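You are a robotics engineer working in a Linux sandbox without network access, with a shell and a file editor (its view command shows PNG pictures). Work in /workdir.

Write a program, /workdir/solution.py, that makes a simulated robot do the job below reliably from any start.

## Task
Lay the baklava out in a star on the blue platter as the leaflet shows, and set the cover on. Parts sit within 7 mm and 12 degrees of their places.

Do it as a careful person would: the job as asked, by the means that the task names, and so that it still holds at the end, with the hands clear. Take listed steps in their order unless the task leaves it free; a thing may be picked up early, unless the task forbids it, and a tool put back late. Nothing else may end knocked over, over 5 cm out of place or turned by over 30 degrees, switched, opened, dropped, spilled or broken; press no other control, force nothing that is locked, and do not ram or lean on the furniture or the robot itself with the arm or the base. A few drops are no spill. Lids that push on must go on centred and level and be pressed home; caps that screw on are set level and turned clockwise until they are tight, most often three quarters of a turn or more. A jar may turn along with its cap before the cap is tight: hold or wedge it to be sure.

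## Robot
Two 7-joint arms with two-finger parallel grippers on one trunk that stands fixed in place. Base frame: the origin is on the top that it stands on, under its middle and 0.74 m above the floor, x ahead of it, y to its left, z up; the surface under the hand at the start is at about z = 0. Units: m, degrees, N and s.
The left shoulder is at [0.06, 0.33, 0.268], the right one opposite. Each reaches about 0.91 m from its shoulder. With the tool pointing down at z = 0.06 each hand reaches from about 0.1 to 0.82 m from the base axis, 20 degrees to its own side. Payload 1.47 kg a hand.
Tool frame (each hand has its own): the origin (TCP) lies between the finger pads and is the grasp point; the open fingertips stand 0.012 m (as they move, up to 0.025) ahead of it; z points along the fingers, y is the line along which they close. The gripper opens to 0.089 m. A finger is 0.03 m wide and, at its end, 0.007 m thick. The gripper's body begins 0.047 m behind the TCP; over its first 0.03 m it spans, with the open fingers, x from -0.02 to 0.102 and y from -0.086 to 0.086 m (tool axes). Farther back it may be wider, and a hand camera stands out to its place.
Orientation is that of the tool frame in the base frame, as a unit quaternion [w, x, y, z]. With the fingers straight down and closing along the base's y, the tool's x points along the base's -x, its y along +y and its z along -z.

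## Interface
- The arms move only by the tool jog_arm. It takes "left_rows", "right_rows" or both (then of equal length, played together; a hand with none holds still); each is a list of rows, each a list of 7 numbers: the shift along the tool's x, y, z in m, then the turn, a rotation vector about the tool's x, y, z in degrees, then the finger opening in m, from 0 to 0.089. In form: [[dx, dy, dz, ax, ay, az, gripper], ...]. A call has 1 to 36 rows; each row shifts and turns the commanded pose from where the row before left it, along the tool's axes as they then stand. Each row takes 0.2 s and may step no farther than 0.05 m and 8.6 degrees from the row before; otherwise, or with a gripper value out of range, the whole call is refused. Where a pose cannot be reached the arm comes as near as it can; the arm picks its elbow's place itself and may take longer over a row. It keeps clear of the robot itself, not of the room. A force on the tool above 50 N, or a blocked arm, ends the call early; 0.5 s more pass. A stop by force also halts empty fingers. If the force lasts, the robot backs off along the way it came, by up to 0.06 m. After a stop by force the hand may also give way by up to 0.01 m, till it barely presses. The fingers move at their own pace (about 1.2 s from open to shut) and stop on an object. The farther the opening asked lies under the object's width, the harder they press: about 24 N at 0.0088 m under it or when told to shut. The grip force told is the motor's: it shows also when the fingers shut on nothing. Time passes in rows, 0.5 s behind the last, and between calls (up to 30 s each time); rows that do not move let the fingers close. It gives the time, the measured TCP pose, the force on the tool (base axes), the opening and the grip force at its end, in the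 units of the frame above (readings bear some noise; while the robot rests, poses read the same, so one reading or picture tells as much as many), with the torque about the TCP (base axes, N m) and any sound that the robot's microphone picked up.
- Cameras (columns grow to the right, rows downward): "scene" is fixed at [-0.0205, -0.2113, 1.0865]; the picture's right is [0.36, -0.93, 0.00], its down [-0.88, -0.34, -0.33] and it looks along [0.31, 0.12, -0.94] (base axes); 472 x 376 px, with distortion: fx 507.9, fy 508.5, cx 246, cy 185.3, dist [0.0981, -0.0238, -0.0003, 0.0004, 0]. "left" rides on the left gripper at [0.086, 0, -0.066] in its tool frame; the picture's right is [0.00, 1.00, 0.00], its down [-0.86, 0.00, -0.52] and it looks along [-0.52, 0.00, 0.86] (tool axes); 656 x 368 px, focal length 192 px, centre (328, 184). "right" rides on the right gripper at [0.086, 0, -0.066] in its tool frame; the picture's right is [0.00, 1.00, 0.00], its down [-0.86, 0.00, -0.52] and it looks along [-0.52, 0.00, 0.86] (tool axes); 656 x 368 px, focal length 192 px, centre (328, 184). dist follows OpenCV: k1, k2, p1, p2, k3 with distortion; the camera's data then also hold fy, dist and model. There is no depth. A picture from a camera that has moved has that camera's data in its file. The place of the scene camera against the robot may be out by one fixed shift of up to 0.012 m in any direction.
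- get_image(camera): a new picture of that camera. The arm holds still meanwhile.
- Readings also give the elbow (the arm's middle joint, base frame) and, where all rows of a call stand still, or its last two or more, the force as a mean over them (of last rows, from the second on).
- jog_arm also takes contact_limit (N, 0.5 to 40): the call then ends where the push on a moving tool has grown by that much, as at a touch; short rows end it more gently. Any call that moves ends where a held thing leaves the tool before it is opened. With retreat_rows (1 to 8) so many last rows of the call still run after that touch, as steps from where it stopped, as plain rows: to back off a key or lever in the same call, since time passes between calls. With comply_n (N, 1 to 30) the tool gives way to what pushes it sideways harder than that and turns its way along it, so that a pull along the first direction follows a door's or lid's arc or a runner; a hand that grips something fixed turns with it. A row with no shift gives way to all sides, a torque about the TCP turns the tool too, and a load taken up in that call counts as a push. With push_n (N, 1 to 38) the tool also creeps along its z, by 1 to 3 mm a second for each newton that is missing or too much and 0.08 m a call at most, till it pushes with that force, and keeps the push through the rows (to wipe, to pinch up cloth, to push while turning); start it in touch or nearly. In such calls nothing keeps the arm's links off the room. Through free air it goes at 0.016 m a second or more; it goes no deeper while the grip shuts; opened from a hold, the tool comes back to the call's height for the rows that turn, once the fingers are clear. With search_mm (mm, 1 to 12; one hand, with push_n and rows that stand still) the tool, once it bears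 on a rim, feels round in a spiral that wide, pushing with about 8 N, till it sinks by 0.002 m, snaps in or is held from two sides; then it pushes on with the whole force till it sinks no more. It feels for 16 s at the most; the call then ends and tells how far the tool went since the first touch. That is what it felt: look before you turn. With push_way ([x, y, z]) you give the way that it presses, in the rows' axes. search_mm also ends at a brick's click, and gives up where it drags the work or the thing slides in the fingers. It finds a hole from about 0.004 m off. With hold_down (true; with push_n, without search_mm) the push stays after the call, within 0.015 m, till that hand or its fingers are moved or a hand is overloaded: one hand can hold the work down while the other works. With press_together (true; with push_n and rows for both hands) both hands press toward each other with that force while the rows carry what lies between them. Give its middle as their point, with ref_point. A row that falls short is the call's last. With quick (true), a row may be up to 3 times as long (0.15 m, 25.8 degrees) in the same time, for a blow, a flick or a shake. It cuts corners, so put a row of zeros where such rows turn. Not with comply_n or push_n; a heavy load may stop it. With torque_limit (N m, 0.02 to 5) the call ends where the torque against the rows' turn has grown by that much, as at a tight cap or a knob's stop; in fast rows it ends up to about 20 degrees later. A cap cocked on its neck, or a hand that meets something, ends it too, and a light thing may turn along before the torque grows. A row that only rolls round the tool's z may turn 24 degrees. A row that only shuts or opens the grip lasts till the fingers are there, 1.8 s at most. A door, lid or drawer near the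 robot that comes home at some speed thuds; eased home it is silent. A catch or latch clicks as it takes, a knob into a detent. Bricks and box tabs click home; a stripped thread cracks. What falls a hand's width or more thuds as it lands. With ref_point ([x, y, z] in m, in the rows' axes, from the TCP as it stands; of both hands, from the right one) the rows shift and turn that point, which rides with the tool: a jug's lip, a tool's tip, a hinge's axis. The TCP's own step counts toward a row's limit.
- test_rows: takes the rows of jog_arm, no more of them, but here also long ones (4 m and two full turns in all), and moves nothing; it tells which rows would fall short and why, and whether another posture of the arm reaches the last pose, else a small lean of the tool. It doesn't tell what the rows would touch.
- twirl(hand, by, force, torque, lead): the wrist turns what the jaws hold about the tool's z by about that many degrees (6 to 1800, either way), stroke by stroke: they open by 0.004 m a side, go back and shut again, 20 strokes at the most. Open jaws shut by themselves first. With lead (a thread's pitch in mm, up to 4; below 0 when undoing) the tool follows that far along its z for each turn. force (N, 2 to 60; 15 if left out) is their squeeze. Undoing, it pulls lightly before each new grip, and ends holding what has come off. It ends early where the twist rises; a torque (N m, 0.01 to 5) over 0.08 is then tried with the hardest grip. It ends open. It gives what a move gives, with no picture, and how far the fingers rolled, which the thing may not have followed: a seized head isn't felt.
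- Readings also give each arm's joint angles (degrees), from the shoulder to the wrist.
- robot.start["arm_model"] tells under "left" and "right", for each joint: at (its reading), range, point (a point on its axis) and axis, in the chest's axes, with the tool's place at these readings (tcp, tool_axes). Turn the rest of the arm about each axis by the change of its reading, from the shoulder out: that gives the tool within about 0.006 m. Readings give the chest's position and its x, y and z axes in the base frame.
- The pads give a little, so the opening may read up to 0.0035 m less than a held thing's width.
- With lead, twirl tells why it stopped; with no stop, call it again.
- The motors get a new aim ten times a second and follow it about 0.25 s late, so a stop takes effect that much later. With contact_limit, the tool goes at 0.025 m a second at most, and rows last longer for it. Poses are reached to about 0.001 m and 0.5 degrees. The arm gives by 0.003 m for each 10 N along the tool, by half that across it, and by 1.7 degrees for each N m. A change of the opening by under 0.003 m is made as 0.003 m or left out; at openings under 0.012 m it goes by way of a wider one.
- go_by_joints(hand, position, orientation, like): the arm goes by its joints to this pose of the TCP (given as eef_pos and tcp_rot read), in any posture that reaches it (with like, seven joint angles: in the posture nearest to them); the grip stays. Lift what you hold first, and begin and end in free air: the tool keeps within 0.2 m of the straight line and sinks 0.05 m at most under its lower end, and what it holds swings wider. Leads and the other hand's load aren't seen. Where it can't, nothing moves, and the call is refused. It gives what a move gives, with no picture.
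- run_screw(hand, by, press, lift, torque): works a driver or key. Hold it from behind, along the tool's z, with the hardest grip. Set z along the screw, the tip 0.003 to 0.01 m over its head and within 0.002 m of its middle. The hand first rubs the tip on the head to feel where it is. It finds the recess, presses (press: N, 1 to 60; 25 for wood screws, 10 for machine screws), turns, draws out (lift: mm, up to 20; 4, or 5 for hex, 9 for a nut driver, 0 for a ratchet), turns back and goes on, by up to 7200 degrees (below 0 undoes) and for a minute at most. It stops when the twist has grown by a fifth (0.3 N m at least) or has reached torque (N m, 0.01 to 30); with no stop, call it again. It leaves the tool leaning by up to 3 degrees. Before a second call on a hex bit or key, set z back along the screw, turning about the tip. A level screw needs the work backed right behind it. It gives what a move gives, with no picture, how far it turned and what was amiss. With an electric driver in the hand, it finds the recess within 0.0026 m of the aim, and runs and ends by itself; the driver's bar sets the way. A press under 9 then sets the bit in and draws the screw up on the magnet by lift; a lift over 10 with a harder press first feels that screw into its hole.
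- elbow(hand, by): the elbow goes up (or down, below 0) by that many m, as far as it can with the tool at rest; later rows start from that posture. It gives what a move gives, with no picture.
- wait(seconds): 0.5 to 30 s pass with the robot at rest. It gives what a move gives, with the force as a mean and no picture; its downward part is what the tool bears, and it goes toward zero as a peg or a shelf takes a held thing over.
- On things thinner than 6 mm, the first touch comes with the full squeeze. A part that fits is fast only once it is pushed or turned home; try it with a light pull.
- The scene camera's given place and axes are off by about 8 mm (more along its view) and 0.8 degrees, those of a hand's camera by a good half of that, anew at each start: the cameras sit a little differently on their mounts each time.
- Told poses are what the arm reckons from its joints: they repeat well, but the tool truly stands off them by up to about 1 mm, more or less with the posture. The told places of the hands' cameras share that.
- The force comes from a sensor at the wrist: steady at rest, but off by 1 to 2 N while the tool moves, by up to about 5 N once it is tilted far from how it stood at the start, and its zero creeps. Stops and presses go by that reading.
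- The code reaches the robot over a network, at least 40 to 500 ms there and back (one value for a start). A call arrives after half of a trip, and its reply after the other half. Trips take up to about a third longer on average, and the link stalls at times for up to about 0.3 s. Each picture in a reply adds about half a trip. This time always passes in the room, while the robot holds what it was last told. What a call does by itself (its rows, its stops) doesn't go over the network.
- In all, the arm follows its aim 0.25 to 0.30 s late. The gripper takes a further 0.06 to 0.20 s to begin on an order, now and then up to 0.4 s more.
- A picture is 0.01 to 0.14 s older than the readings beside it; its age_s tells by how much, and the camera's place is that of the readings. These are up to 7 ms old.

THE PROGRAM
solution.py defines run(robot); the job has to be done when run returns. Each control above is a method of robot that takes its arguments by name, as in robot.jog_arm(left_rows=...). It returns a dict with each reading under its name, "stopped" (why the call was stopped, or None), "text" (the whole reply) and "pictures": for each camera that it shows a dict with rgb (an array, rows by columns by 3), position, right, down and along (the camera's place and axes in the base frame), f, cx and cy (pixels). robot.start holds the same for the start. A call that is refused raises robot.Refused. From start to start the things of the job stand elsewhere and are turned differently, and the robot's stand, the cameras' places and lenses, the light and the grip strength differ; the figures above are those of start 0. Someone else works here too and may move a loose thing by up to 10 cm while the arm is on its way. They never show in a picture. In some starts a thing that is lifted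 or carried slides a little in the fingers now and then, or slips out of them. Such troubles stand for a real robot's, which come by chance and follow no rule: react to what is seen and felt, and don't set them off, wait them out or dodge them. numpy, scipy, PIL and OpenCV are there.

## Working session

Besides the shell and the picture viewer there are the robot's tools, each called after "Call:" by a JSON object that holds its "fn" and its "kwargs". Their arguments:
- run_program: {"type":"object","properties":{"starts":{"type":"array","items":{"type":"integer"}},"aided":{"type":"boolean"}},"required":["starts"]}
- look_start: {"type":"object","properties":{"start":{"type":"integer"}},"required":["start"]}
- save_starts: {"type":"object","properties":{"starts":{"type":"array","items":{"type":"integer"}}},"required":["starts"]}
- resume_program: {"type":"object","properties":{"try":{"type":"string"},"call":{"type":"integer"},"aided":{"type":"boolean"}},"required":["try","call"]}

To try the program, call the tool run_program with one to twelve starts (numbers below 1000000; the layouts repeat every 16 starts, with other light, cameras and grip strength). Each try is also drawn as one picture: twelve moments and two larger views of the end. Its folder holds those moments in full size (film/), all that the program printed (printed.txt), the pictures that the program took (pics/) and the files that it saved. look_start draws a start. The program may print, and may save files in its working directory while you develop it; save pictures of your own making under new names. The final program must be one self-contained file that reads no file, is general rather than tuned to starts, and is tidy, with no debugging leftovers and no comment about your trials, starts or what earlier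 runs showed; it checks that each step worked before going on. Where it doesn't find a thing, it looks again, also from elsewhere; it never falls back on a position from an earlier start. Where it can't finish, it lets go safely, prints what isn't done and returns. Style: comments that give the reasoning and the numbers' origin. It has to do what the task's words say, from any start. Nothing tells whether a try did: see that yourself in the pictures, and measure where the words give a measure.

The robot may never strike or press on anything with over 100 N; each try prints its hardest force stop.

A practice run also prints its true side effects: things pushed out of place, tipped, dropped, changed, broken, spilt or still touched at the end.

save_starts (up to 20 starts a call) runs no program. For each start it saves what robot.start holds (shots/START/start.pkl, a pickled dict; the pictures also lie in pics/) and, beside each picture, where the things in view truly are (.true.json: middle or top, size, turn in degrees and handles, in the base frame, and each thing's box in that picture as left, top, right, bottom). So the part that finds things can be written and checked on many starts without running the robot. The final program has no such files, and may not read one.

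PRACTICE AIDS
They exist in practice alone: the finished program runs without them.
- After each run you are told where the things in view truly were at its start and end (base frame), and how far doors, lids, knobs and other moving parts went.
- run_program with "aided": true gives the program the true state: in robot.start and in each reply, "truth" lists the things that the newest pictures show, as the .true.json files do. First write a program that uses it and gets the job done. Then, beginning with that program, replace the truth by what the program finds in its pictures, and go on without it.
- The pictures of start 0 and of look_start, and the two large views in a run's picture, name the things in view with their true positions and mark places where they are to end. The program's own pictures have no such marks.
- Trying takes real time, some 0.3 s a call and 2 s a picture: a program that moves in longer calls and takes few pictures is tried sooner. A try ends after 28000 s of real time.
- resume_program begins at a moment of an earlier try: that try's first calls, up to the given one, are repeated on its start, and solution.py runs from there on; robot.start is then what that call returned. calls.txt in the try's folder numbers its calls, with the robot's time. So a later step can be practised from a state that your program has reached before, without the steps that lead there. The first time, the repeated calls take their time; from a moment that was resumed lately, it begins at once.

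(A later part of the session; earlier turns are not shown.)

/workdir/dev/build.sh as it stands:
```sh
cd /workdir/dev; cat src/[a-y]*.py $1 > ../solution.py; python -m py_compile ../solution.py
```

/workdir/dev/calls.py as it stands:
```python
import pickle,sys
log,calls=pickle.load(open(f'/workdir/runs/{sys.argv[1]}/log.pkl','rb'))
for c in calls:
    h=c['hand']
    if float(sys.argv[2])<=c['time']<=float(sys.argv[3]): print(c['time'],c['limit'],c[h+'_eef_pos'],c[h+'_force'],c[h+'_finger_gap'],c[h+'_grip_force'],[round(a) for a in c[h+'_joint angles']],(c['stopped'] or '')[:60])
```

View /workdir/runs/025_start10/film.png

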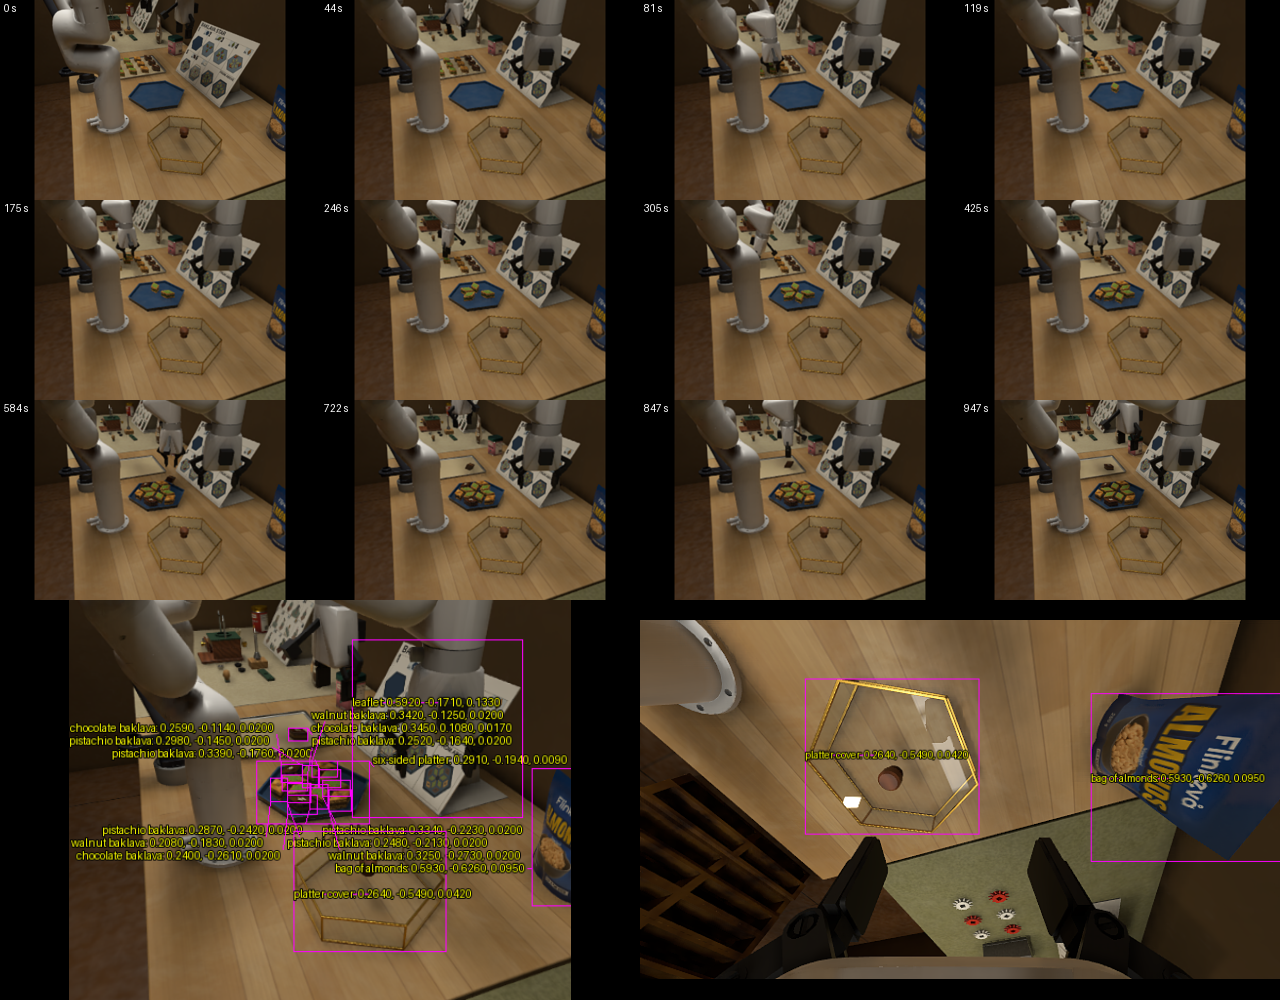

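```bash
cd /workdir/runs; for r in 013_start13 014_start6 014_start9 014_start15 014_start16 014_start17; do echo $r; tail -2 $r/calls.txt | cut -c1-150; done; cat ../dev/mess.py | head -80; cd ../dev; sh build.sh zlog.py; echo "STOP_AFTER=7" >> ../solution.py
```

```text
013_start13
175 275.6 s jog_arm
176 275.6 s get_image
014_start6
177 337.5 s jog_arm
178 337.8 s get_image
014_start9
166 269.8 s jog_arm
167 269.9 s get_image
014_start15
152 259.2 s jog_arm
153 259.4 s get_image
014_start16
177 332.4 s jog_arm
178 332.7 s get_image
014_start17
177 316.2 s jog_arm
178 316.4 s get_image

def run(robot):
    L,R=Arm(robot,'left'),Arm(robot,'right')
    for a in (L,R):
        p=a.pose.copy(); p[0]=min(p[0],0.38); p[2]=max(p[2],0.27); a.move(p)
    def park(a): a.move(at_height(a.pose,max(a.pose[2],0.17))); a.travel(pose_of([0.36,SIDE[a.hand]*0.56],0.24,SIDE[a.hand]*110))
    def survey(a,xy,z,tag):
        robot.tag=tag; ys=a.easy_yaw(xy)+np.array([-105,0,105])
        if abs(a.pose[3]-ys[2])<abs(a.pose[3]-ys[0]): ys=ys[::-1]
        a.move(at_height(a.pose,max(a.pose[2],0.15))); T={}
        for y in ys:
            if not a.travel(pose_of(xy,z,y),gap=OPEN): print('SHORT survey',xy,y,a.pose,a.read('joint angles'))
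            a.look(); T.update({(t['name'],*np.round(t['centre'],3)):t for t in robot.truth})
        return list(T.values())
    park(R)
    L.travel(pose_of([0.3,-0.06],0.26,90,10)); robot.tag='wide'; L.look(); pl=find(robot.truth,'sided')[0]
    rng=np.random.default_rng(int(abs(pl[0]*1e5+pl[1]*1e3)))
    T=survey(L,pl[:2],0.19,'calib'); L.travel(pose_of([0.31,pl[1]+0.33],0.25,100,10)); robot.tag='wide'; L.look(); tr=find(robot.truth,'tray')[0]
    T=survey(L,tr[:2],0.21,'tray0')
    stock=[p for k in('pist','walnut','choc') for p in find(T,k) if length(p[:2]-SHOULDER['left'][:2])>0.21 and p[0]>0.23]
    rng.shuffle(stock); put=[]
    modes=['platter','near','side','table','onrim','crowd','side2','drop']
    for i,(p,mode) in enumerate(zip(stock,modes)):
        yaw=100+wrap(p[2]-30-100,180); g=pose_of(p[:2],0.0335,yaw)
        L.travel(at_height(g,0.1),gap=0.05); robot.tag='hover'; L.look()
        if min(length(q[:2]-p[:2]) for q in find(robot.truth,'o baklava')+find(robot.truth,'t baklava')+find(robot.truth,'e baklava'))<0.003:
            L.move(at_height(g,0.061),at_height(g,0.061),step=0.012); robot.tag='low'; L.look()
            L.move(at_height(g,0.0335 if i%2==0 else rng.uniform(0.036,0.046)),step=0.005,contact_limit=3); L.grip(0.0328); L.move(at_height(g,0.095),at_height(g,0.095),step=0.012)
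            if i<3: robot.tag='lifted'; L.look()
            y=rng.uniform(50,150); roll=0; z=0.052
            if mode=='platter': xy=pl[:2]+rng.uniform(-.04,.04,2)
            if mode=='near': xy=put[0]+0.046*unit(rng.uniform(0,360)); z=0.062
            if mode=='side': xy=pl[:2]+0.065*unit(bearing(pl[:2]-put[-1])); roll=rng.choice([-65,65]); z=0.068; y=rng.uniform(150,180) if roll>0 else rng.uniform(150,180); roll=74
            if mode=='table': xy=(pl[:2]+tr[:2])/2+[rng.choice([-.07,.07]),-0.025]
            if mode=='onrim': xy=pl[:2]+0.1*unit(rng.uniform(0,360)); z=0.06
            if mode=='crowd': xy=p[:2]+0.033*unit(rng.uniform(0,360)); z=0.062
            if mode=='side2': xy=stock[0][:2]; roll=74; z=0.068; y=rng.uniform(100,130)
            if mode=='drop': xy=pl[:2]+rng.uniform(-.05,.05,2); z=0.09
            if not L.travel(pose_of(xy,0.095,y)): print('SHORT carry')
            robot.tag='over'; L.look()
            way=[pose_of(xy,0.105,y,0,roll),pose_of(xy,z,y,0,roll)]
            if roll and not L.reaches(way): way=[w*[1,1,1,1,1,-1] for w in way]
            if roll and not L.reaches(way): way=[w*[1,1,1,1,1,0] for w in way]
            L.move(way[0]); L.move(way[1],step=0.005,contact_limit=4)
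            print(mode,L.pose); L.grip(0.06 if roll else 0.04)
            L.move(shifted(L.pose,-0.04*L.tool.axes[:,2]),pose_of(xy,0.13,y)); put.append(xy)
        else: put.append(pl[:2]); print('moved')
        if i in (3,min(7,len(stock)-1)):
            survey(L,pl[:2],0.19,f'mess{i>3}'); T=survey(L,tr[:2],0.21,f'mess{i>3}')
    park(L)
    T=survey(R,pl[:2],0.19,'calib'); cv=find(T,'cover')[0]
    R.move(at_height(R.pose,0.23))
    away=cv[:2]-SHOULDER['right'][:2]; c=SHOULDER['right'][:2]+away*max(1,0.25/length(away))
    T=survey(R,c,0.22,'cover')
```

Call:
{"fn": "resume_program", "kwargs": {"try": "014_start15", "call": 153, "aided": true}}

```text
start 15: the program ran to its end; ended at 762 s after 266 calls; force stops 0; side effects: none; picture: runs/026_start15/film.png
truly, at the start (base frame, m): six-sided platter middle [0.287, -0.161, 0.009], turned -94.0 degrees; pistachio baklava middle [0.192, 0.231, 0.017], turned -51.0 degrees; pistachio baklava middle [0.204, 0.153, 0.017], turned -51.0 degrees; pistachio baklava middle [0.216, 0.075, 0.017], turned -51.0 degrees; pistachio baklava middle [0.259, 0.241, 0.017], turned -51.0 degrees; pistachio baklava middle [0.271, 0.163, 0.017], turned -51.0 degrees; pistachio baklava middle [0.283, 0.085, 0.017], turned -51.0 degrees; walnut baklava middle [0.326, 0.251, 0.017], turned -51.0 degrees; chocolate baklava middle [0.394, 0.262, 0.017], turned -51.0 degrees; walnut baklava middle [0.338, 0.173, 0.017], turned -51.0 degrees; chocolate baklava middle [0.406, 0.184, 0.017], turned -51.0 degrees; walnut baklava middle [0.35, 0.095, 0.017], turned -51.0 degrees; chocolate baklava middle [0.418, 0.105, 0.017], turned -51.0 degrees; platter cover middle [0.348, -0.534, 0.042], turned -92.0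 degrees; tea tin middle [0.59, 0.295, 0.058], turned -79.0 degrees; baklava tray middle [0.305, 0.168, 0.006], turned -81.0 degrees
truly, at the end (base frame, m): six-sided platter middle [0.287, -0.161, 0.009], turned -94.0 degrees; pistachio baklava middle [0.315, -0.12, 0.02], turned -124.0 degrees; pistachio baklava middle [0.188, 0.072, 0.017], turned -52.0 degrees; pistachio baklava middle [0.239, -0.158, 0.02], turned -4.0 degrees; pistachio baklava middle [0.31, -0.205, 0.02], turned -64.0 degrees; pistachio baklava middle [0.23, 0.05, 0.017], turned -44.0 degrees; walnut baklava middle [0.253, 0.18, 0.017], turned -59.0 degrees; chocolate baklava middle [0.398, 0.222, 0.017], turned -60.0 degrees; walnut baklava middle [0.265, 0.056, 0.017], turned -44.0 degrees; chocolate baklava middle [0.394, 0.122, 0.021], turned -3.0 degrees; walnut baklava middle [0.354, 0.059, 0.017], turned 39.0 degrees; chocolate baklava middle [0.323, 0.212, 0.017], turned -60.0 degrees; platter cover middle [0.348, -0.534, 0.042], turned -92.0 degrees; bag of almonds middle [0.593, -0.626, 0.095], turned -101.0 degrees; leaflet middle [0.588, -0.261, 0.133], turned -94.0 degrees; baklava tray middle [0.305, 0.168, 0.006], turned -81.0 degrees
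548 Looking again: the fingers did not close on the sides of the piece.
762 Not done, as enough. Not in place: pistachio, pistachio, pistachio, walnut, walnut, walnut, chocolate, chocolate, chocolate, the cover.
pics 64 calls 187 cpu 67
```

Call:
{"fn": "resume_program", "kwargs": {"try": "014_start17", "call": 178, "aided": true}}

```text
start 17: the program ran to its end; ended at 901 s after 293 calls; force stops 0; side effects: none; picture: runs/027_start17/film.png
truly, at the start (base frame, m): six-sided platter middle [0.341, -0.098, 0.009], turned -92.0 degrees; pistachio baklava middle [0.187, 0.323, 0.017], turned -62.0 degrees; pistachio baklava middle [0.184, 0.244, 0.017], turned -62.0 degrees; pistachio baklava middle [0.181, 0.165, 0.017], turned -62.0 degrees; pistachio baklava middle [0.255, 0.32, 0.017], turned -62.0 degrees; pistachio baklava middle [0.252, 0.241, 0.017], turned -62.0 degrees; pistachio baklava middle [0.249, 0.162, 0.017], turned -62.0 degrees; walnut baklava middle [0.323, 0.317, 0.017], turned -62.0 degrees; chocolate baklava middle [0.391, 0.314, 0.017], turned -62.0 degrees; walnut baklava middle [0.32, 0.238, 0.017], turned -62.0 degrees; chocolate baklava middle [0.388, 0.235, 0.017], turned -62.0 degrees; walnut baklava middle [0.316, 0.159, 0.017], turned -62.0 degrees; chocolate baklava middle [0.384, 0.156, 0.017], turned -62.0 degrees; platter cover middle [0.367, -0.414, 0.042], turned 177.0 degrees; leaflet middle [0.592, 0.027, 0.133], turned -93.0 degrees; baklava tray middle [0.286, 0.24, 0.006], turned -92.0 degrees
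truly, at the end (base frame, m): six-sided platter middle [0.341, -0.098, 0.009], turned -92.0 degrees; pistachio baklava middle [0.187, 0.323, 0.017], turned -62.0 degrees; pistachio baklava middle [0.184, 0.244, 0.017], turned -62.0 degrees; pistachio baklava middle [0.18, 0.165, 0.017], turned -64.0 degrees; pistachio baklava middle [0.255, 0.32, 0.017], turned -62.0 degrees; pistachio baklava middle [0.229, 0.157, 0.021], turned -75.0 degrees; pistachio baklava middle [0.295, -0.1, 0.02], turned 177.0 degrees; walnut baklava middle [0.26, 0.239, 0.017], turned -120.0 degrees; chocolate baklava middle [0.338, 0.278, 0.017], turned 0.0 degrees; walnut baklava middle [0.282, 0.153, 0.017], turned 0.0 degrees; chocolate baklava middle [0.386, 0.233, 0.017], turned -60.0 degrees; walnut baklava middle [0.331, 0.193, 0.017], turned -47.0 degrees; chocolate baklava middle [0.382, 0.047, 0.013], turned -25.0 degrees; platter cover middle [0.367, -0.414, 0.042], turned 177.0 degrees; baklava tray middle [0.286, 0.24, 0.006], turned -92.0 degrees; bag of almonds middle [0.593, -0.526, 0.095], turned -102.0 degrees
422 Looking again: there is no room for a finger beside the piece.
614 Looking again: the lying piece could not be tipped.
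901 Not done, as enough. Not in place: pistachio, pistachio, pistachio, pistachio, pistachio, walnut, walnut, walnut, chocolate, chocolate, chocolate, the cover.
pics 70 calls 203 cpu 72
```

```bash
cd /workdir/runs; cut -c1-330 026_start15/notes.txt | grep -v joints; echo; cut -c1-330 027_start17/notes.txt | grep -v joints
```

```text
295 seek -> platter -[ 0.2876 -0.1611  0.    ] 26.2/0.0 [-1.9  2.3 -5.3  0.3  0.1  0.1]
295 add_survey -> #3 at [ 0.2876 -0.1615  0.1902] 3 odd ['choc[ 0.2982 -0.132   0.0448] 120.6/2.8'] doubtful [array([0.3351, 0.034 ])] []
315 seek -> tray -[0.3055 0.1664 0.    ] 98.6/0.0 [-1.9  2.3 -5.3  0.3  0.1  0.1]
315 add_survey -> #6 at [0.2867 0.1691 0.2101] 10 odd ['choc[ 0.2982 -0.132   0.0448] 120.6/2.8'] doubtful [array([0.3942, 0.1204])] []
330 add_survey -> #9 at [0.3346 0.0341 0.1698] 10 odd ['choc[ 0.2982 -0.132   0.0448] 120.6/2.8'] doubtful [array([ 0.2981, -0.1325]), array([0.3939, 0.1211])] []
346 add_survey -> #12 at [ 0.298  -0.1328  0.1699] 10 odd ['choc[ 0.2984 -0.132   0.0448] 120.8/1.7'] doubtful [] []
365 add_survey -> #15 at [0.3941 0.1211 0.17  ] 11 odd ['-[0.3936 0.1209 0.0214] 177.6/90.0', 'choc[ 0.2984 -0.132   0.0448] 120.8/1.7'] doubtful [] []
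365 pick #18 left pist[ 0.2262 -0.0215  0.0125] 129.6/0.0 cost 0.07 sink 0.020 [100.   0.   0.] to [  0.239  -0.158   0.037 146.192   0.      0.   ]
389 pick -> (0.0337, 3.8)
399    place [0.2385, -0.1575, 0.0361] [-0.1, -0.3, -0.1] {'stopped in row 6 (left hand)': "the force on the tool changed by as much as was asked; the commanded pose now lies on the row's line, as far along as the tool got"}
403 place -> (array([ 0.1, -0.1]), -0.3)
403 pick #21 left choc[ 0.2984 -0.1317  0.0448] 120.8/1.7 cost 0.07 sink 0.020 [91. -1. -2.] to [ 0.398  0.223  0.034 90.     0.     0.   ]
423 pick -> (0.0343, 5.4)
434    place [0.3979, 0.2232, 0.033] [-0.2, -0.3, 0.0] {'stopped in row 6 (left hand)': "the force on the tool changed by as much as was asked; the commanded pose now lies on the row's line, as far along as the tool got"}
439 place -> (array([-0.4, -0.2]), -0.2)
453 seek -> platter -[ 0.2876 -0.1609  0.    ] 26.2/0.0 [-1.7  1.8 -5.4  0.2  0.1  0.1]
453 add_survey -> #24 at [ 0.2875 -0.1614  0.1903] 3 odd [] doubtful [array([0.3375, 0.0331])] [(0.4, 0)]
473 seek -> tray -[0.305  0.1667 0.    ] 98.6/0.0 [-1.7  1.8 -5.4  0.2  0.1  0.1]
473 add_survey -> #27 at [0.3056 0.1663 0.2106] 11 odd [] doubtful [array([0.3935, 0.1208])] [(0.4, 0)]
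489 add_survey -> #30 at [0.3375 0.0325 0.1699] 11 odd [] doubtful [array([ 0.2557, -0.1466]), array([0.3939, 0.1212])] [(0.4, 0)]
504 add_survey -> #33 at [ 0.2549 -0.1468  0.1703] 11 odd [] doubtful [] [(0.4, -1)]
521 add_survey -> #36 at [0.3937 0.1214 0.17  ] 12 odd ['-[0.3935 0.1208 0.0214] 177.6/90.0'] doubtful [array([ 0.3071, -0.1017])] [(0.4, -1)]
521 pick #39 left waln[ 0.2852 -0.1193  0.0195] 142.9/0.0 cost 0.08 sink 0.020 [113.   0.   0.] to [ 0.354  0.174  0.034 90.     0.     0.   ]
546    grip [0.2856, -0.119, 0.0362] [0.0, 0.0, -0.1] {'stopped in row 2 (left hand)': 'the held thing left the tool; the commanded pose is now the measured one'}
548 PRINT Looking again: the fingers did not close on the sides of the piece.
567 seek -> platter -[ 0.2876 -0.1611  0.    ] 26.1/0.0 [-0.9  1.4 -5.4  0.1 -0.   0.1]
567 add_survey -> #40 at [ 0.2873 -0.1614  0.1891] 3 odd [] doubtful [array([0.3369, 0.0322])] [(0.3, 0)]
586 seek -> tray -[0.3054 0.1668 0.    ] 98.6/0.0 [-0.9  1.4 -5.4  0.1 -0.   0.1]
586 add_survey -> #43 at [0.3049 0.1668 0.2095] 11 odd [] doubtful [array([0.3936, 0.1207])] [(0.3, 0)]
602 add_survey -> #46 at [0.337  0.0316 0.17  ] 11 odd [] doubtful [array([0.3939, 0.1212])] [(0.3, 0)]
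619 add_survey -> #49 at [0.394  0.1215 0.1695] 12 odd ['-[0.3935 0.1211 0.0214] 177.2/90.0'] doubtful [] [(0.3, 0)]
619 pick #52 left choc[ 0.3112 -0.1714  0.0195] 137.4/0.0 cost 0.09 sink 0.020 [107.   0.   0.] to [ 0.324  0.213  0.034 90.     0.     0.   ]
642 pick -> (0.0343, 5.4)
653    place [0.3242, 0.2123, 0.0336] [-0.2, -0.1, 0.4] {'stopped in row 6 (left hand)': "the force on the tool changed by as much as was asked; the commanded pose now lies on the row's line, as far along as the tool got"}
658 place -> (array([-1.1,  0.1]), -0.3)
658 pick #55 left waln[ 0.2848 -0.1187  0.0195] 141.4/0.0 cost 0.08 sink 0.020 [171.   0.   0.] to [  0.253   0.18    0.034 150.      0.      0.   ]
677 pick -> (0.0337, 3.5)
688    place [0.2535, 0.1798, 0.0331] [-0.6, -0.1, -0.1] {'stopped in row 6 (left hand)': "the force on the tool changed by as much as was asked; the commanded pose now lies on the row's line, as far along as the tool got"}
692 place -> (array([-0.1, -1. ]), 0.1)
692 pick #58 left pist[0.298  0.1426 0.0165] 98.2/0.0 cost 0.09 sink 0.020 [128.   0.   0.] to [  0.309  -0.205   0.036 146.09    0.      0.   ]
710 pick -> (0.0337, 3.3)
720    place [0.3095, -0.2046, 0.0393] [-0.4, 0.0, -0.2] {'stopped in row 3 (left hand)': "the force on the tool changed by as much as was asked; the commanded pose now lies on the row's line, as far along as the tool got"}
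724 place -> (array([ 0.4, -0.6]), -0.2)
724 pick #61 left pist[0.2031 0.1516 0.0165] 128.9/0.0 cost 0.15 sink 0.020 [159.   0.   0.] to [ 0.315 -0.12   0.036 86.154  0.     0.   ]
743 pick -> (0.0332, 5.4)
754    place [0.3154, -0.1203, 0.0362] [-0.6, 0.2, 0.4] {'stopped in row 7 (left hand)': "the force on the tool changed by as much as was asked; the commanded pose now lies on the row's line, as far along as the tool got"}
759 place -> (array([-0.3,  0. ]), -0.2)
762 PRINT Not done, as enough. Not in place: pistachio, pistachio, pistachio, walnut, walnut, walnut, chocolate, chocolate, chocolate, the cover.

335 seek -> platter -[ 0.34   -0.0991  0.    ] 27.7/0.0 [-5.7  3.3 -3.4 -0.3 -0.2 -0.1]
335 add_survey -> #0 at [ 0.3113 -0.1003  0.1893] 3 odd [] doubtful [array([ 0.4378, -0.1071]), array([ 0.3854, -0.0419])] []
354 seek -> tray -[0.2862 0.2383 0.    ] 87.2/0.0 [-5.7  3.3 -3.4 -0.3 -0.2 -0.1]
354 add_survey -> #3 at [0.3391 0.231  0.2108] 9 odd [] doubtful [array([0.2267, 0.1562])] []
374 add_survey -> #6 at [ 0.41   -0.1074  0.1701] 11 odd ['waln[ 0.4381 -0.1057  0.0239] 89.9/18.3', '-[ 0.3854 -0.0409  0.0244] 128.9/90.0'] doubtful [] [(14.9, 44)]
389 add_survey -> #9 at [ 0.385  -0.0417  0.1696] 11 odd ['-[ 0.385  -0.0413  0.0244] 129.2/90.0', 'waln[ 0.4381 -0.1057  0.0239] 89.9/18.3'] doubtful [array([ 0.4377, -0.1063]), array([0.2283, 0.1576])] [(14.9, 44)]
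408 add_survey -> #12 at [0.2352 0.1509 0.1693] 12 odd ['-[0.2278 0.1568 0.0214] -75.8/90.0', '-[ 0.385  -0.0413  0.0244] 129.2/90.0', 'waln[ 0.4381 -0.1057  0.0239] 89.9/18.3'] doubtful [] [(14.9, 44)]
408 pick #15 left pist[ 0.3712 -0.0718  0.0195] 101.3/0.0 cost 2.74 sink 0.014 [ 71. -30.  -0.] to [  0.306  -0.107   0.047 147.662 -30.      0.   ]
422 PRINT Looking again: there is no room for a finger beside the piece.
436 seek -> platter -[ 0.34   -0.0989  0.    ] 27.6/0.0 [-6.1  3.1 -3.5 -0.3 -0.2  0. ]
436 add_survey -> #16 at [ 0.339  -0.0996  0.1899] 4 odd ['-[ 0.3854 -0.0415  0.0244] 129.4/90.0'] doubtful [array([ 0.4365, -0.1073]), array([0.2289, 0.1575])] []
456 seek -> tray -[0.2863 0.2402 0.    ] 87.1/0.0 [-6.1  3.1 -3.5 -0.3 -0.2  0. ]
456 add_survey -> #19 at [0.2923 0.2357 0.2102] 10 odd ['-[ 0.3854 -0.0415  0.0244] 129.4/90.0'] doubtful [array([0.2266, 0.1567])] []
475 add_survey -> #22 at [ 0.4102 -0.1081  0.1704] 11 odd ['waln[ 0.4383 -0.1056  0.0226] 90.8/18.1', '-[ 0.3856 -0.0409  0.0244] 128.8/90.0'] doubtful [] []
494 add_survey -> #25 at [0.2352 0.1515 0.1696] 12 odd ['-[0.2277 0.1565 0.0214] -75.7/90.0', 'waln[ 0.4383 -0.1056  0.0226] 90.8/18.1', '-[ 0.3856 -0.0409  0.0244] 128.8/90.0'] doubtful [] []
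494 pick #28 left pist[ 0.3718 -0.0716  0.0195] 101.3/0.0 cost 2.77 sink 0.014 [251. -30.   0.] to [  0.296  -0.1     0.047 147.612 -30.      0.   ]
524 pick -> (0.0335, 4.8)
536    place [0.2962, -0.1011, 0.0471] [0.1, -0.4, -0.4] {'stopped in row 6 (left hand)': "the force on the tool changed by as much as was asked; the commanded pose now lies on the row's line, as far along as the tool got"}
542 place -> (array([ 3. , -2.4]), -0.4)
542 pick #31 left -[ 0.3854 -0.0418  0.0244] 128.7/90.0 cost 0.04 sink 0.020 [129.   0.   0.] to [  0.376  -0.066   0.046 160.      0.      0.   ]
560 pick -> (0.026, 6.3)
570    place [0.3769, -0.0665, 0.0465] [0.0, -0.1, 0.0] {'stopped in row 6 (left hand)': "the force on the tool changed by as much as was asked; the commanded pose now lies on the row's line, as far along as the tool got"}
574 place -> (array([-0.2, -1.1]), -0.5)
608    tip_upright [0.3649, -0.0962, 0.0454] [-0.1, -0.7, -0.2] {'stopped in row 13 (left hand)': "the force on the tool changed by as much as was asked; the commanded pose now lies on the row's line, as far along as the tool got"}
614 PRINT Looking again: the lying piece could not be tipped.
628 seek -> platter -[ 0.34   -0.0989  0.    ] 27.7/0.0 [-6.   3.2 -3.4 -0.3 -0.2 -0.1]
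628 add_survey -> #37 at [ 0.3395 -0.0986  0.1898] 4 odd [] doubtful [array([ 0.4363, -0.1074]), array([0.2289, 0.1573])] [(4.0, -1)]
647 seek -> tray -[0.2853 0.2384 0.    ] 87.3/0.0 [-6.   3.2 -3.4 -0.3 -0.2 -0.1]
647 add_survey -> #40 at [0.2914 0.2373 0.2098] 9 odd [] doubtful [array([0.2267, 0.1567])] [(4.0, -1)]
665 add_survey -> #43 at [ 0.4098 -0.1077  0.1704] 11 odd ['waln[ 0.4381 -0.1059  0.0246] 89.7/20.5'] doubtful [] [(3.6, -1)]
684 add_survey -> #46 at [0.2343 0.1514 0.17  ] 12 odd ['-[0.2278 0.1567 0.0214] -75.5/90.0', 'waln[ 0.4381 -0.1059  0.0246] 89.7/20.5'] doubtful [array([ 0.2753, -0.0776])] [(3.6, -1)]
684 pick #49 left choc[ 0.3249 -0.1536  0.0195] 4.1/0.0 cost 0.09 sink 0.020 [214.   0.   0.] to [  0.337   0.279   0.034 210.      0.      0.   ]
707 pick -> (0.0344, 3.0)
719    place [0.3376, 0.2789, 0.0327] [0.7, -0.1, -0.6] {'stopped in row 7 (left hand)': "the force on the tool changed by as much as was asked; the commanded pose now lies on the row's line, as far along as the tool got"}
724 place -> (array([ 0.5, -0.9]), -0.1)
724 pick #52 left choc[ 0.368  -0.0922  0.0195] 129.6/0.0 cost 0.07 sink 0.020 [100.   0.   0.] to [ 0.385  0.234  0.034 90.     0.     0.   ]
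746 pick -> (0.0344, 5.4)
757    place [0.3859, 0.2333, 0.0336] [0.6, 0.2, -0.4] {'stopped in row 6 (left hand)': "the force on the tool changed by as much as was asked; the commanded pose now lies on the row's line, as far along as the tool got"}
762 place -> (array([ 0.9, -1.2]), -1.0)
762 pick #55 left waln[ 0.3867 -0.1393  0.0195] 157.9/0.0 cost 0.08 sink 0.020 [8. 0. 0.] to [ 0.281  0.153  0.034 30.     0.     0.   ]
782 pick -> (0.0335, 3.6)
793    place [0.2815, 0.153, 0.0335] [0.6, 0.1, -0.3] {'stopped in row 6 (left hand)': "the force on the tool changed by as much as was asked; the commanded pose now lies on the row's line, as far along as the tool got"}
798 place -> (array([ 0.4, -0.9]), -0.3)
798 pick #58 left waln[ 0.4382 -0.1053  0.0246] 89.6/20.5 cost 0.27 sink 0.020 [238.   4.  15.] to [  0.264   0.242   0.036 210.    -10.      0.   ]
823 pick -> (0.0335, 5.0)
834    place [0.264, 0.2415, 0.0345] [0.6, 0.1, -0.9] {'stopped in row 6 (left hand)': "the force on the tool changed by as much as was asked; the commanded pose now lies on the row's line, as far along as the tool got"}
839 place -> (array([-0.2, -0.7]), -0.6)
856 seek -> platter -[ 0.3399 -0.0988  0.    ] 27.7/0.0 [-6.4  3.6 -3.5 -0.3 -0.1 -0. ]
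856 add_survey -> #61 at [ 0.3401 -0.0987  0.1898] 1 odd [] doubtful [array([0.2289, 0.1575])] [(4.0, -1)]
877 seek -> tray -[0.2865 0.2401 0.    ] 87.1/0.0 [-6.4  3.6 -3.5 -0.3 -0.1 -0. ]
877 add_survey -> #64 at [0.2915 0.2363 0.2099] 10 odd [] doubtful [array([0.227 , 0.1565])] [(4.0, -1)]
895 add_survey -> #67 at [0.2345 0.1517 0.1697] 12 odd ['-[0.2279 0.1565 0.0214] -75.6/90.0'] doubtful [] [(4.0, -1)]
901 PRINT Not done, as enough. Not in place: pistachio, pistachio, pistachio, pistachio, pistachio, walnut, walnut, walnut, chocolate, chocolate, chocolate, the cover.
```

```bash
cd /workdir/dev; python calls.py 026_start15 530 550 | cut -c1-200; python calls.py 027_start17 598 615 | cut -c1-200; cat judge.py
```

```text
532.4 None [0.2844, -0.1192, 0.0964] [-0.5, 0.0, -0.2] 0.0464 0.0 [24, 21, 41, 119, -19, 46, 10] 
533.7 None [0.2841, -0.1189, 0.0721] [-0.2, 0.0, 0.0] 0.0464 0.1 [26, 24, 39, 120, -22, 43, 12] 
535.3 None [0.2854, -0.1191, 0.0611] [0.0, -0.1, 0.1] 0.0464 0.0 [27, 26, 38, 120, -24, 42, 13] 
537.6 2.5 [0.2852, -0.12, 0.0529] [-0.1, -0.2, 0.0] 0.0464 0.1 [27, 27, 37, 120, -24, 41, 14] 
539.6 3 [0.2856, -0.119, 0.036] [-0.1, -0.2, -0.2] 0.0464 0.0 [28, 29, 36, 120, -26, 39, 15] 
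540.9 None [0.2857, -0.1189, 0.0362] [-0.5, 0.1, 0.1] 0.0436 0.1 [28, 29, 36, 120, -26, 39, 15] 
542.2 None [0.2857, -0.119, 0.0361] [-0.3, -0.2, -0.2] 0.0396 0.1 [28, 29, 36, 120, -26, 39, 15] 
543.3 None [0.2857, -0.1189, 0.0361] [-0.2, 0.0, 0.0] 0.0356 0.0 [28, 29, 36, 120, -26, 39, 15] 
544.4 None [0.2856, -0.119, 0.0362] [-0.4, -0.1, 0.6] 0.0328 9.2 [28, 29, 36, 120, -26, 39, 15] 
545.5 None [0.2856, -0.119, 0.0362] [0.0, 0.0, -0.1] 0.0396 0.5 [28, 29, 36, 120, -26, 39, 15] stopped in row 2 (left hand): the held thing left the tool; 
546.8 None [0.2856, -0.119, 0.0362] [-0.2, 0.1, -0.1] 0.0405 0.0 [28, 29, 36, 120, -26, 39, 15] 
548.5 None [0.286, -0.1189, 0.0615] [-0.8, 0.0, 0.0] 0.0405 0.1 [27, 26, 38, 120, -23, 42, 13] 
549.6 None [0.2858, -0.1189, 0.0613] [-0.8, -0.4, -0.1] 0.0405 0.0 [27, 26, 38, 120, -23, 42, 13] 
599.0 3 [0.376, -0.0681, 0.0471] [0.2, -0.4, -0.6] 0.0387 0.2 [53, 23, -1, 120, 1, 38, 30] 
600.1 None [0.3759, -0.068, 0.047] [0.3, -0.3, -0.5] 0.0347 0.1 [53, 23, -1, 120, 1, 38, 30] 
601.3 None [0.3759, -0.0681, 0.047] [0.3, -0.2, -0.5] 0.0307 0.0 [53, 23, -1, 120, 1, 38, 30] 
602.4 None [0.3759, -0.068, 0.047] [0.4, -0.1, -0.5] 0.0276 0.1 [53, 23, -1, 120, 1, 38, 30] 
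603.7 None [0.3759, -0.068, 0.047] [0.4, -0.2, -0.6] 0.026 5.2 [53, 23, -1, 120, 1, 38, 30] 
604.9 None [0.3759, -0.068, 0.047] [0.4, -0.2, -0.5] 0.026 4.9 [53, 23, -1, 120, 1, 38, 30] 
608.4 6 [0.3649, -0.0962, 0.0454] [-0.1, -0.7, -0.2] 0.026 5.1 [73, 47, -10, 83, -21, 81, 53] stopped in row 13 (left hand): the force on the tool changed
609.6 None [0.3659, -0.0953, 0.046] [0.1, -0.5, 0.0] 0.0295 0.0 [73, 47, -10, 83, -21, 81, 53] 
611.3 None [0.3603, -0.1103, 0.0646] [0.2, -0.4, 0.0] 0.0295 0.1 [74, 48, -9, 78, -20, 85, 53] 
614.0 None [0.3765, -0.0669, 0.1199] [0.5, -0.1, -0.4] 0.0295 0.2 [55, 15, -4, 117, 1, 48, 30] 
from tl import *
import sys,os
for d in sorted(glob.glob(f'/workdir/runs/{sys.argv[1]}*')):
    log,calls=pickle.load(open(d+'/log.pkl','rb'))
    T=merged(log[-3:]); pl=find(T,'six-sided'); cv=[t for t in T if 'cover' in t['name']]
    if not pl: print(d,'no platter'); continue
    t=Table(); t.set_platter(standing(pl[0][:2],0,pl[0][2])); P=tpieces(T)
    E=[min([(length(p.origin-q.origin)*1e3,abs(wrap(p.yaw-q.yaw,180))) for p in P if p.kind==q.kind],default=(99,99)) for q in t.places]; E=np.array(E)
    F=max(length(np.array(c[c['hand']+'_force'])) for c in calls); G=max(c['left_grip_force'] for c in calls)
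    print(os.path.basename(d),E[:,0].round(1),'turn',E[:,1].max().round(1),'cover',[(round(float(length(np.array(c['centre'][:2])-pl[0][:2]))*1e3,1),c['centre'][2],c['tilt']) for c in cv],'F',F.round(1),'G',G)
```

```bash
cd /workdir/dev; sh build.sh zlog.py
```

```text
(no output)
```

Call:
{"fn": "run_program", "kwargs": {"starts": [8,10,13,14,15], "aided": true}}

```text
start 8: the program ran to its end; ended at 667 s after 373 calls; force stops 0; side effects: none; picture: runs/028_start8/film.png
truly, at the start (base frame, m): six-sided platter middle [0.212, -0.076, 0.009], turned 90.0 degrees; pistachio baklava middle [0.184, 0.325, 0.017], turned -64.0 degrees; pistachio baklava middle [0.178, 0.246, 0.017], turned -64.0 degrees; pistachio baklava middle [0.172, 0.167, 0.017], turned -64.0 degrees; pistachio baklava middle [0.251, 0.32, 0.017], turned -64.0 degrees; pistachio baklava middle [0.245, 0.241, 0.017], turned -64.0 degrees; pistachio baklava middle [0.239, 0.162, 0.017], turned -64.0 degrees; walnut baklava middle [0.319, 0.315, 0.017], turned -64.0 degrees; chocolate baklava middle [0.387, 0.309, 0.017], turned -64.0 degrees; walnut baklava middle [0.313, 0.236, 0.017], turned -64.0 degrees; chocolate baklava middle [0.381, 0.231, 0.017], turned -64.0 degrees; walnut baklava middle [0.307, 0.157, 0.017], turned -64.0 degrees; chocolate baklava middle [0.375, 0.152, 0.017], turned -64.0 degrees; platter cover middle [0.308, -0.423, 0.042], turned -18.0 degrees; tea tin middle [0.59, 0.395, 0.058], turned -79.0 degrees; leaflet middle [0.592, -0.062, 0.133], turned -93.0 degrees
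truly, at the end (base frame, m): six-sided platter middle [0.212, -0.076, 0.009], turned 90.0 degrees; pistachio baklava middle [0.185, -0.118, 0.02], turned -120.0 degrees; pistachio baklava middle [0.263, -0.076, 0.02], turned 0.0 degrees; pistachio baklava middle [0.237, -0.033, 0.02], turned -120.0 degrees; pistachio baklava middle [0.187, -0.033, 0.02], turned -60.0 degrees; pistachio baklava middle [0.164, -0.074, 0.02], turned -1.0 degrees; pistachio baklava middle [0.237, -0.115, 0.02], turned -61.0 degrees; walnut baklava middle [0.211, -0.161, 0.02], turned -1.0 degrees; chocolate baklava middle [0.287, -0.117, 0.02], turned -120.0 degrees; walnut baklava middle [0.138, -0.032, 0.02], turned -120.0 degrees; chocolate baklava middle [0.137, -0.117, 0.02], turned -60.0 degrees; walnut baklava middle [0.288, -0.033, 0.02], turned -60.0 degrees; chocolate baklava middle [0.214, 0.01, 0.02], turned -1.0 degrees; platter cover middle [0.213, -0.076, 0.049], turned -30.0 degrees; bag of walnuts middle [0.57, 0.67, 0.095], turned -102.0 degrees; tea tin middle [0.59, 0.395, 0.058], turned -79.0 degrees
185 Looking again: a walnut piece is not where it was.
666 The star is laid out and the cover is on.
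pics 63 calls 287 cpu 28

start 10: the program ran to its end; ended at 987 s after 455 calls; force stops 0; side effects: none; picture: runs/028_start10/film.png
truly, at the start (base frame, m): six-sided platter middle [0.291, -0.194, 0.009], turned -67.0 degrees; pistachio baklava middle [0.177, 0.243, 0.017], turned -60.0 degrees; pistachio baklava middle [0.176, 0.164, 0.017], turned -60.0 degrees; pistachio baklava middle [0.175, 0.085, 0.017], turned -60.0 degrees; pistachio baklava middle [0.245, 0.242, 0.017], turned -60.0 degrees; pistachio baklava middle [0.244, 0.163, 0.017], turned -60.0 degrees; pistachio baklava middle [0.243, 0.084, 0.017], turned -60.0 degrees; walnut baklava middle [0.313, 0.242, 0.017], turned -60.0 degrees; chocolate baklava middle [0.381, 0.241, 0.017], turned -60.0 degrees; walnut baklava middle [0.312, 0.163, 0.017], turned -60.0 degrees; chocolate baklava middle [0.38, 0.162, 0.017], turned -60.0 degrees; walnut baklava middle [0.311, 0.084, 0.017], turned -60.0 degrees; chocolate baklava middle [0.379, 0.083, 0.017], turned -60.0 degrees; platter cover middle [0.264, -0.549, 0.042], turned 152.0 degrees; leaflet middle [0.592, -0.171, 0.133], turned -86.0 degrees; baklava tray middle [0.278, 0.163, 0.006], turned -90.0 degrees
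truly, at the end (base frame, m): six-sided platter middle [0.291, -0.194, 0.009], turned -67.0 degrees; pistachio baklava middle [0.336, -0.174, 0.02], turned 23.0 degrees; pistachio baklava middle [0.256, -0.163, 0.02], turned -37.0 degrees; pistachio baklava middle [0.331, -0.224, 0.02], turned -37.0 degrees; pistachio baklava middle [0.284, -0.243, 0.02], turned -97.0 degrees; pistachio baklava middle [0.247, -0.212, 0.02], turned 23.0 degrees; pistachio baklava middle [0.298, -0.145, 0.02], turned -97.0 degrees; walnut baklava middle [0.343, -0.125, 0.02], turned -37.0 degrees; chocolate baklava middle [0.257, -0.115, 0.02], turned 23.0 degrees; walnut baklava middle [0.325, -0.273, 0.02], turned 23.0 degrees; chocolate baklava middle [0.24, -0.262, 0.02], turned -37.0 degrees; walnut baklava middle [0.208, -0.181, 0.02], turned -97.0 degrees; chocolate baklava middle [0.377, -0.205, 0.02], turned -97.0 degrees; platter cover middle [0.291, -0.195, 0.049], turned 173.0 degrees; bag of walnuts middle [0.57, 0.57, 0.095], turned -102.0 degrees; bridge bar middle [0.405, 0.73, 0.005], turned -86.0 degrees
395 Looking again: the load slipped out of the fingers.
814 Looking again: the cover did not get down to its place.
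987 The star is laid out and the cover is on.
pics 83 calls 348 cpu 40

start 13: the program ran to its end; ended at 612 s after 383 calls; force stops 0; side effects: none; picture: runs/028_start13/film.png
truly, at the start (base frame, m): six-sided platter middle [0.32, -0.167, 0.009], turned -97.0 degrees; pistachio baklava middle [0.196, 0.167, 0.017], turned -49.0 degrees; pistachio baklava middle [0.211, 0.089, 0.017], turned -49.0 degrees; pistachio baklava middle [0.248, 0.257, 0.017], turned -49.0 degrees; pistachio baklava middle [0.263, 0.18, 0.017], turned -49.0 degrees; pistachio baklava middle [0.278, 0.102, 0.017], turned -49.0 degrees; walnut baklava middle [0.315, 0.27, 0.017], turned -49.0 degrees; chocolate baklava middle [0.381, 0.283, 0.017], turned -49.0 degrees; walnut baklava middle [0.329, 0.193, 0.017], turned -49.0 degrees; chocolate baklava middle [0.396, 0.206, 0.017], turned -49.0 degrees; walnut baklava middle [0.344, 0.115, 0.017], turned -49.0 degrees; chocolate baklava middle [0.411, 0.128, 0.017], turned -49.0 degrees; platter cover middle [0.27, -0.483, 0.042], turned -90.0 degrees; tea tin middle [0.59, 0.295, 0.058], turned -79.0 degrees; baklava tray middle [0.296, 0.186, 0.006], turned -79.0 degrees; leaflet middle [0.593, -0.256, 0.133], turned -90.0 degrees
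truly, at the end (base frame, m): six-sided platter middle [0.32, -0.167, 0.009], turned -97.0 degrees; pistachio baklava middle [0.289, -0.206, 0.02], turned -127.0 degrees; pistachio baklava middle [0.3, -0.122, 0.02], turned -67.0 degrees; pistachio baklava middle [0.273, -0.16, 0.02], turned -8.0 degrees; pistachio baklava middle [0.369, -0.171, 0.02], turned -8.0 degrees; pistachio baklava middle [0.349, -0.127, 0.02], turned -127.0 degrees; pistachio baklava middle [0.339, -0.212, 0.02], turned -68.0 degrees; walnut baklava middle [0.253, -0.115, 0.02], turned -127.0 degrees; chocolate baklava middle [0.243, -0.201, 0.02], turned -67.0 degrees; walnut baklava middle [0.4, -0.134, 0.02], turned -67.0 degrees; chocolate baklava middle [0.388, -0.219, 0.02], turned -127.0 degrees; walnut baklava middle [0.309, -0.252, 0.02], turned -7.0 degrees; chocolate baklava middle [0.332, -0.082, 0.02], turned -7.0 degrees; platter cover middle [0.32, -0.167, 0.049], turned -97.0 degrees; bag of walnuts middle [0.57, 0.57, 0.095], turned -102.0 degrees; bridge bar middle [0.405, 0.73, 0.005], turned -86.0 degrees
300 Looking again: the load slipped out of the fingers.
612 The star is laid out and the cover is on.
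pics 66 calls 297 cpu 28

start 14: the program ran to its end; ended at 522 s after 335 calls; force stops 0; side effects: none; picture: runs/028_start14/film.png
truly, at the start (base frame, m): six-sided platter middle [0.284, -0.103, 0.009], turned -89.0 degrees; pistachio baklava middle [0.182, 0.277, 0.017], turned -54.0 degrees; pistachio baklava middle [0.191, 0.198, 0.017], turned -54.0 degrees; pistachio baklava middle [0.199, 0.12, 0.017], turned -54.0 degrees; pistachio baklava middle [0.25, 0.284, 0.017], turned -54.0 degrees; pistachio baklava middle [0.259, 0.205, 0.017], turned -54.0 degrees; pistachio baklava middle [0.267, 0.127, 0.017], turned -54.0 degrees; walnut baklava middle [0.318, 0.291, 0.017], turned -54.0 degrees; chocolate baklava middle [0.385, 0.299, 0.017], turned -54.0 degrees; walnut baklava middle [0.326, 0.213, 0.017], turned -54.0 degrees; chocolate baklava middle [0.394, 0.22, 0.017], turned -54.0 degrees; walnut baklava middle [0.335, 0.134, 0.017], turned -54.0 degrees; chocolate baklava middle [0.402, 0.141, 0.017], turned -54.0 degrees; platter cover middle [0.3, -0.451, 0.042], turned -91.0 degrees; leaflet middle [0.616, -0.191, 0.133], turned -91.0 degrees; baklava tray middle [0.292, 0.209, 0.006], turned -84.0 degrees
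truly, at the end (base frame, m): six-sided platter middle [0.284, -0.103, 0.009], turned -89.0 degrees; pistachio baklava middle [0.334, -0.102, 0.02], turned 1.0 degrees; pistachio baklava middle [0.257, -0.146, 0.02], turned -118.0 degrees; pistachio baklava middle [0.234, -0.104, 0.02], turned 1.0 degrees; pistachio baklava middle [0.258, -0.061, 0.02], turned -59.0 degrees; pistachio baklava middle [0.307, -0.06, 0.02], turned -118.0 degrees; pistachio baklava middle [0.305, -0.145, 0.02], turned -59.0 degrees; walnut baklava middle [0.286, -0.189, 0.02], turned 1.0 degrees; chocolate baklava middle [0.21, -0.149, 0.02], turned -59.0 degrees; walnut baklava middle [0.209, -0.063, 0.02], turned -119.0 degrees; chocolate baklava middle [0.36, -0.143, 0.02], turned -118.0 degrees; walnut baklava middle [0.357, -0.059, 0.02], turned -59.0 degrees; chocolate baklava middle [0.282, -0.017, 0.02], turned 1.0 degrees; platter cover middle [0.283, -0.104, 0.049], turned -88.0 degrees; bag of walnuts middle [0.57, 0.62, 0.095], turned -102.0 degrees; mill crank middle [0.251, 0.799, 0.022], turned -96.0 degrees
522 The star is laid out and the cover is on.
pics 53 calls 266 cpu 19

start 15: the program ran to its end; ended at 576 s after 351 calls; force stops 0; side effects: none; picture: runs/028_start15/film.png
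truly, at the start (base frame, m): six-sided platter middle [0.287, -0.161, 0.009], turned -94.0 degrees; pistachio baklava middle [0.192, 0.231, 0.017], turned -51.0 degrees; pistachio baklava middle [0.204, 0.153, 0.017], turned -51.0 degrees; pistachio baklava middle [0.216, 0.075, 0.017], turned -51.0 degrees; pistachio baklava middle [0.259, 0.241, 0.017], turned -51.0 degrees; pistachio baklava middle [0.271, 0.163, 0.017], turned -51.0 degrees; pistachio baklava middle [0.283, 0.085, 0.017], turned -51.0 degrees; walnut baklava middle [0.326, 0.251, 0.017], turned -51.0 degrees; chocolate baklava middle [0.394, 0.262, 0.017], turned -51.0 degrees; walnut baklava middle [0.338, 0.173, 0.017], turned -51.0 degrees; chocolate baklava middle [0.406, 0.184, 0.017], turned -51.0 degrees; walnut baklava middle [0.35, 0.095, 0.017], turned -51.0 degrees; chocolate baklava middle [0.418, 0.105, 0.017], turned -51.0 degrees; platter cover middle [0.348, -0.534, 0.042], turned -92.0 degrees; tea tin middle [0.59, 0.295, 0.058], turned -79.0 degrees; baklava tray middle [0.305, 0.168, 0.006], turned -81.0 degrees
truly, at the end (base frame, m): six-sided platter middle [0.287, -0.161, 0.009], turned -94.0 degrees; pistachio baklava middle [0.259, -0.205, 0.02], turned -124.0 degrees; pistachio baklava middle [0.266, -0.118, 0.02], turned -64.0 degrees; pistachio baklava middle [0.24, -0.157, 0.02], turned -5.0 degrees; pistachio baklava middle [0.336, -0.164, 0.02], turned -4.0 degrees; pistachio baklava middle [0.313, -0.119, 0.02], turned -123.0 degrees; pistachio baklava middle [0.31, -0.205, 0.02], turned -63.0 degrees; walnut baklava middle [0.281, -0.247, 0.02], turned -4.0 degrees; chocolate baklava middle [0.294, -0.076, 0.02], turned -4.0 degrees; walnut baklava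 middle [0.218, -0.114, 0.02], turned -124.0 degrees; chocolate baklava middle [0.211, -0.199, 0.02], turned -64.0 degrees; walnut baklava middle [0.364, -0.124, 0.02], turned -64.0 degrees; chocolate baklava middle [0.358, -0.21, 0.02], turned -124.0 degrees; platter cover middle [0.288, -0.161, 0.049], turned -94.0 degrees; bag of walnuts middle [0.57, 0.57, 0.095], turned -102.0 degrees; bridge bar middle [0.405, 0.73, 0.005], turned -86.0 degrees
576 The star is laid out and the cover is on.
pics 59 calls 275 cpu 20
```

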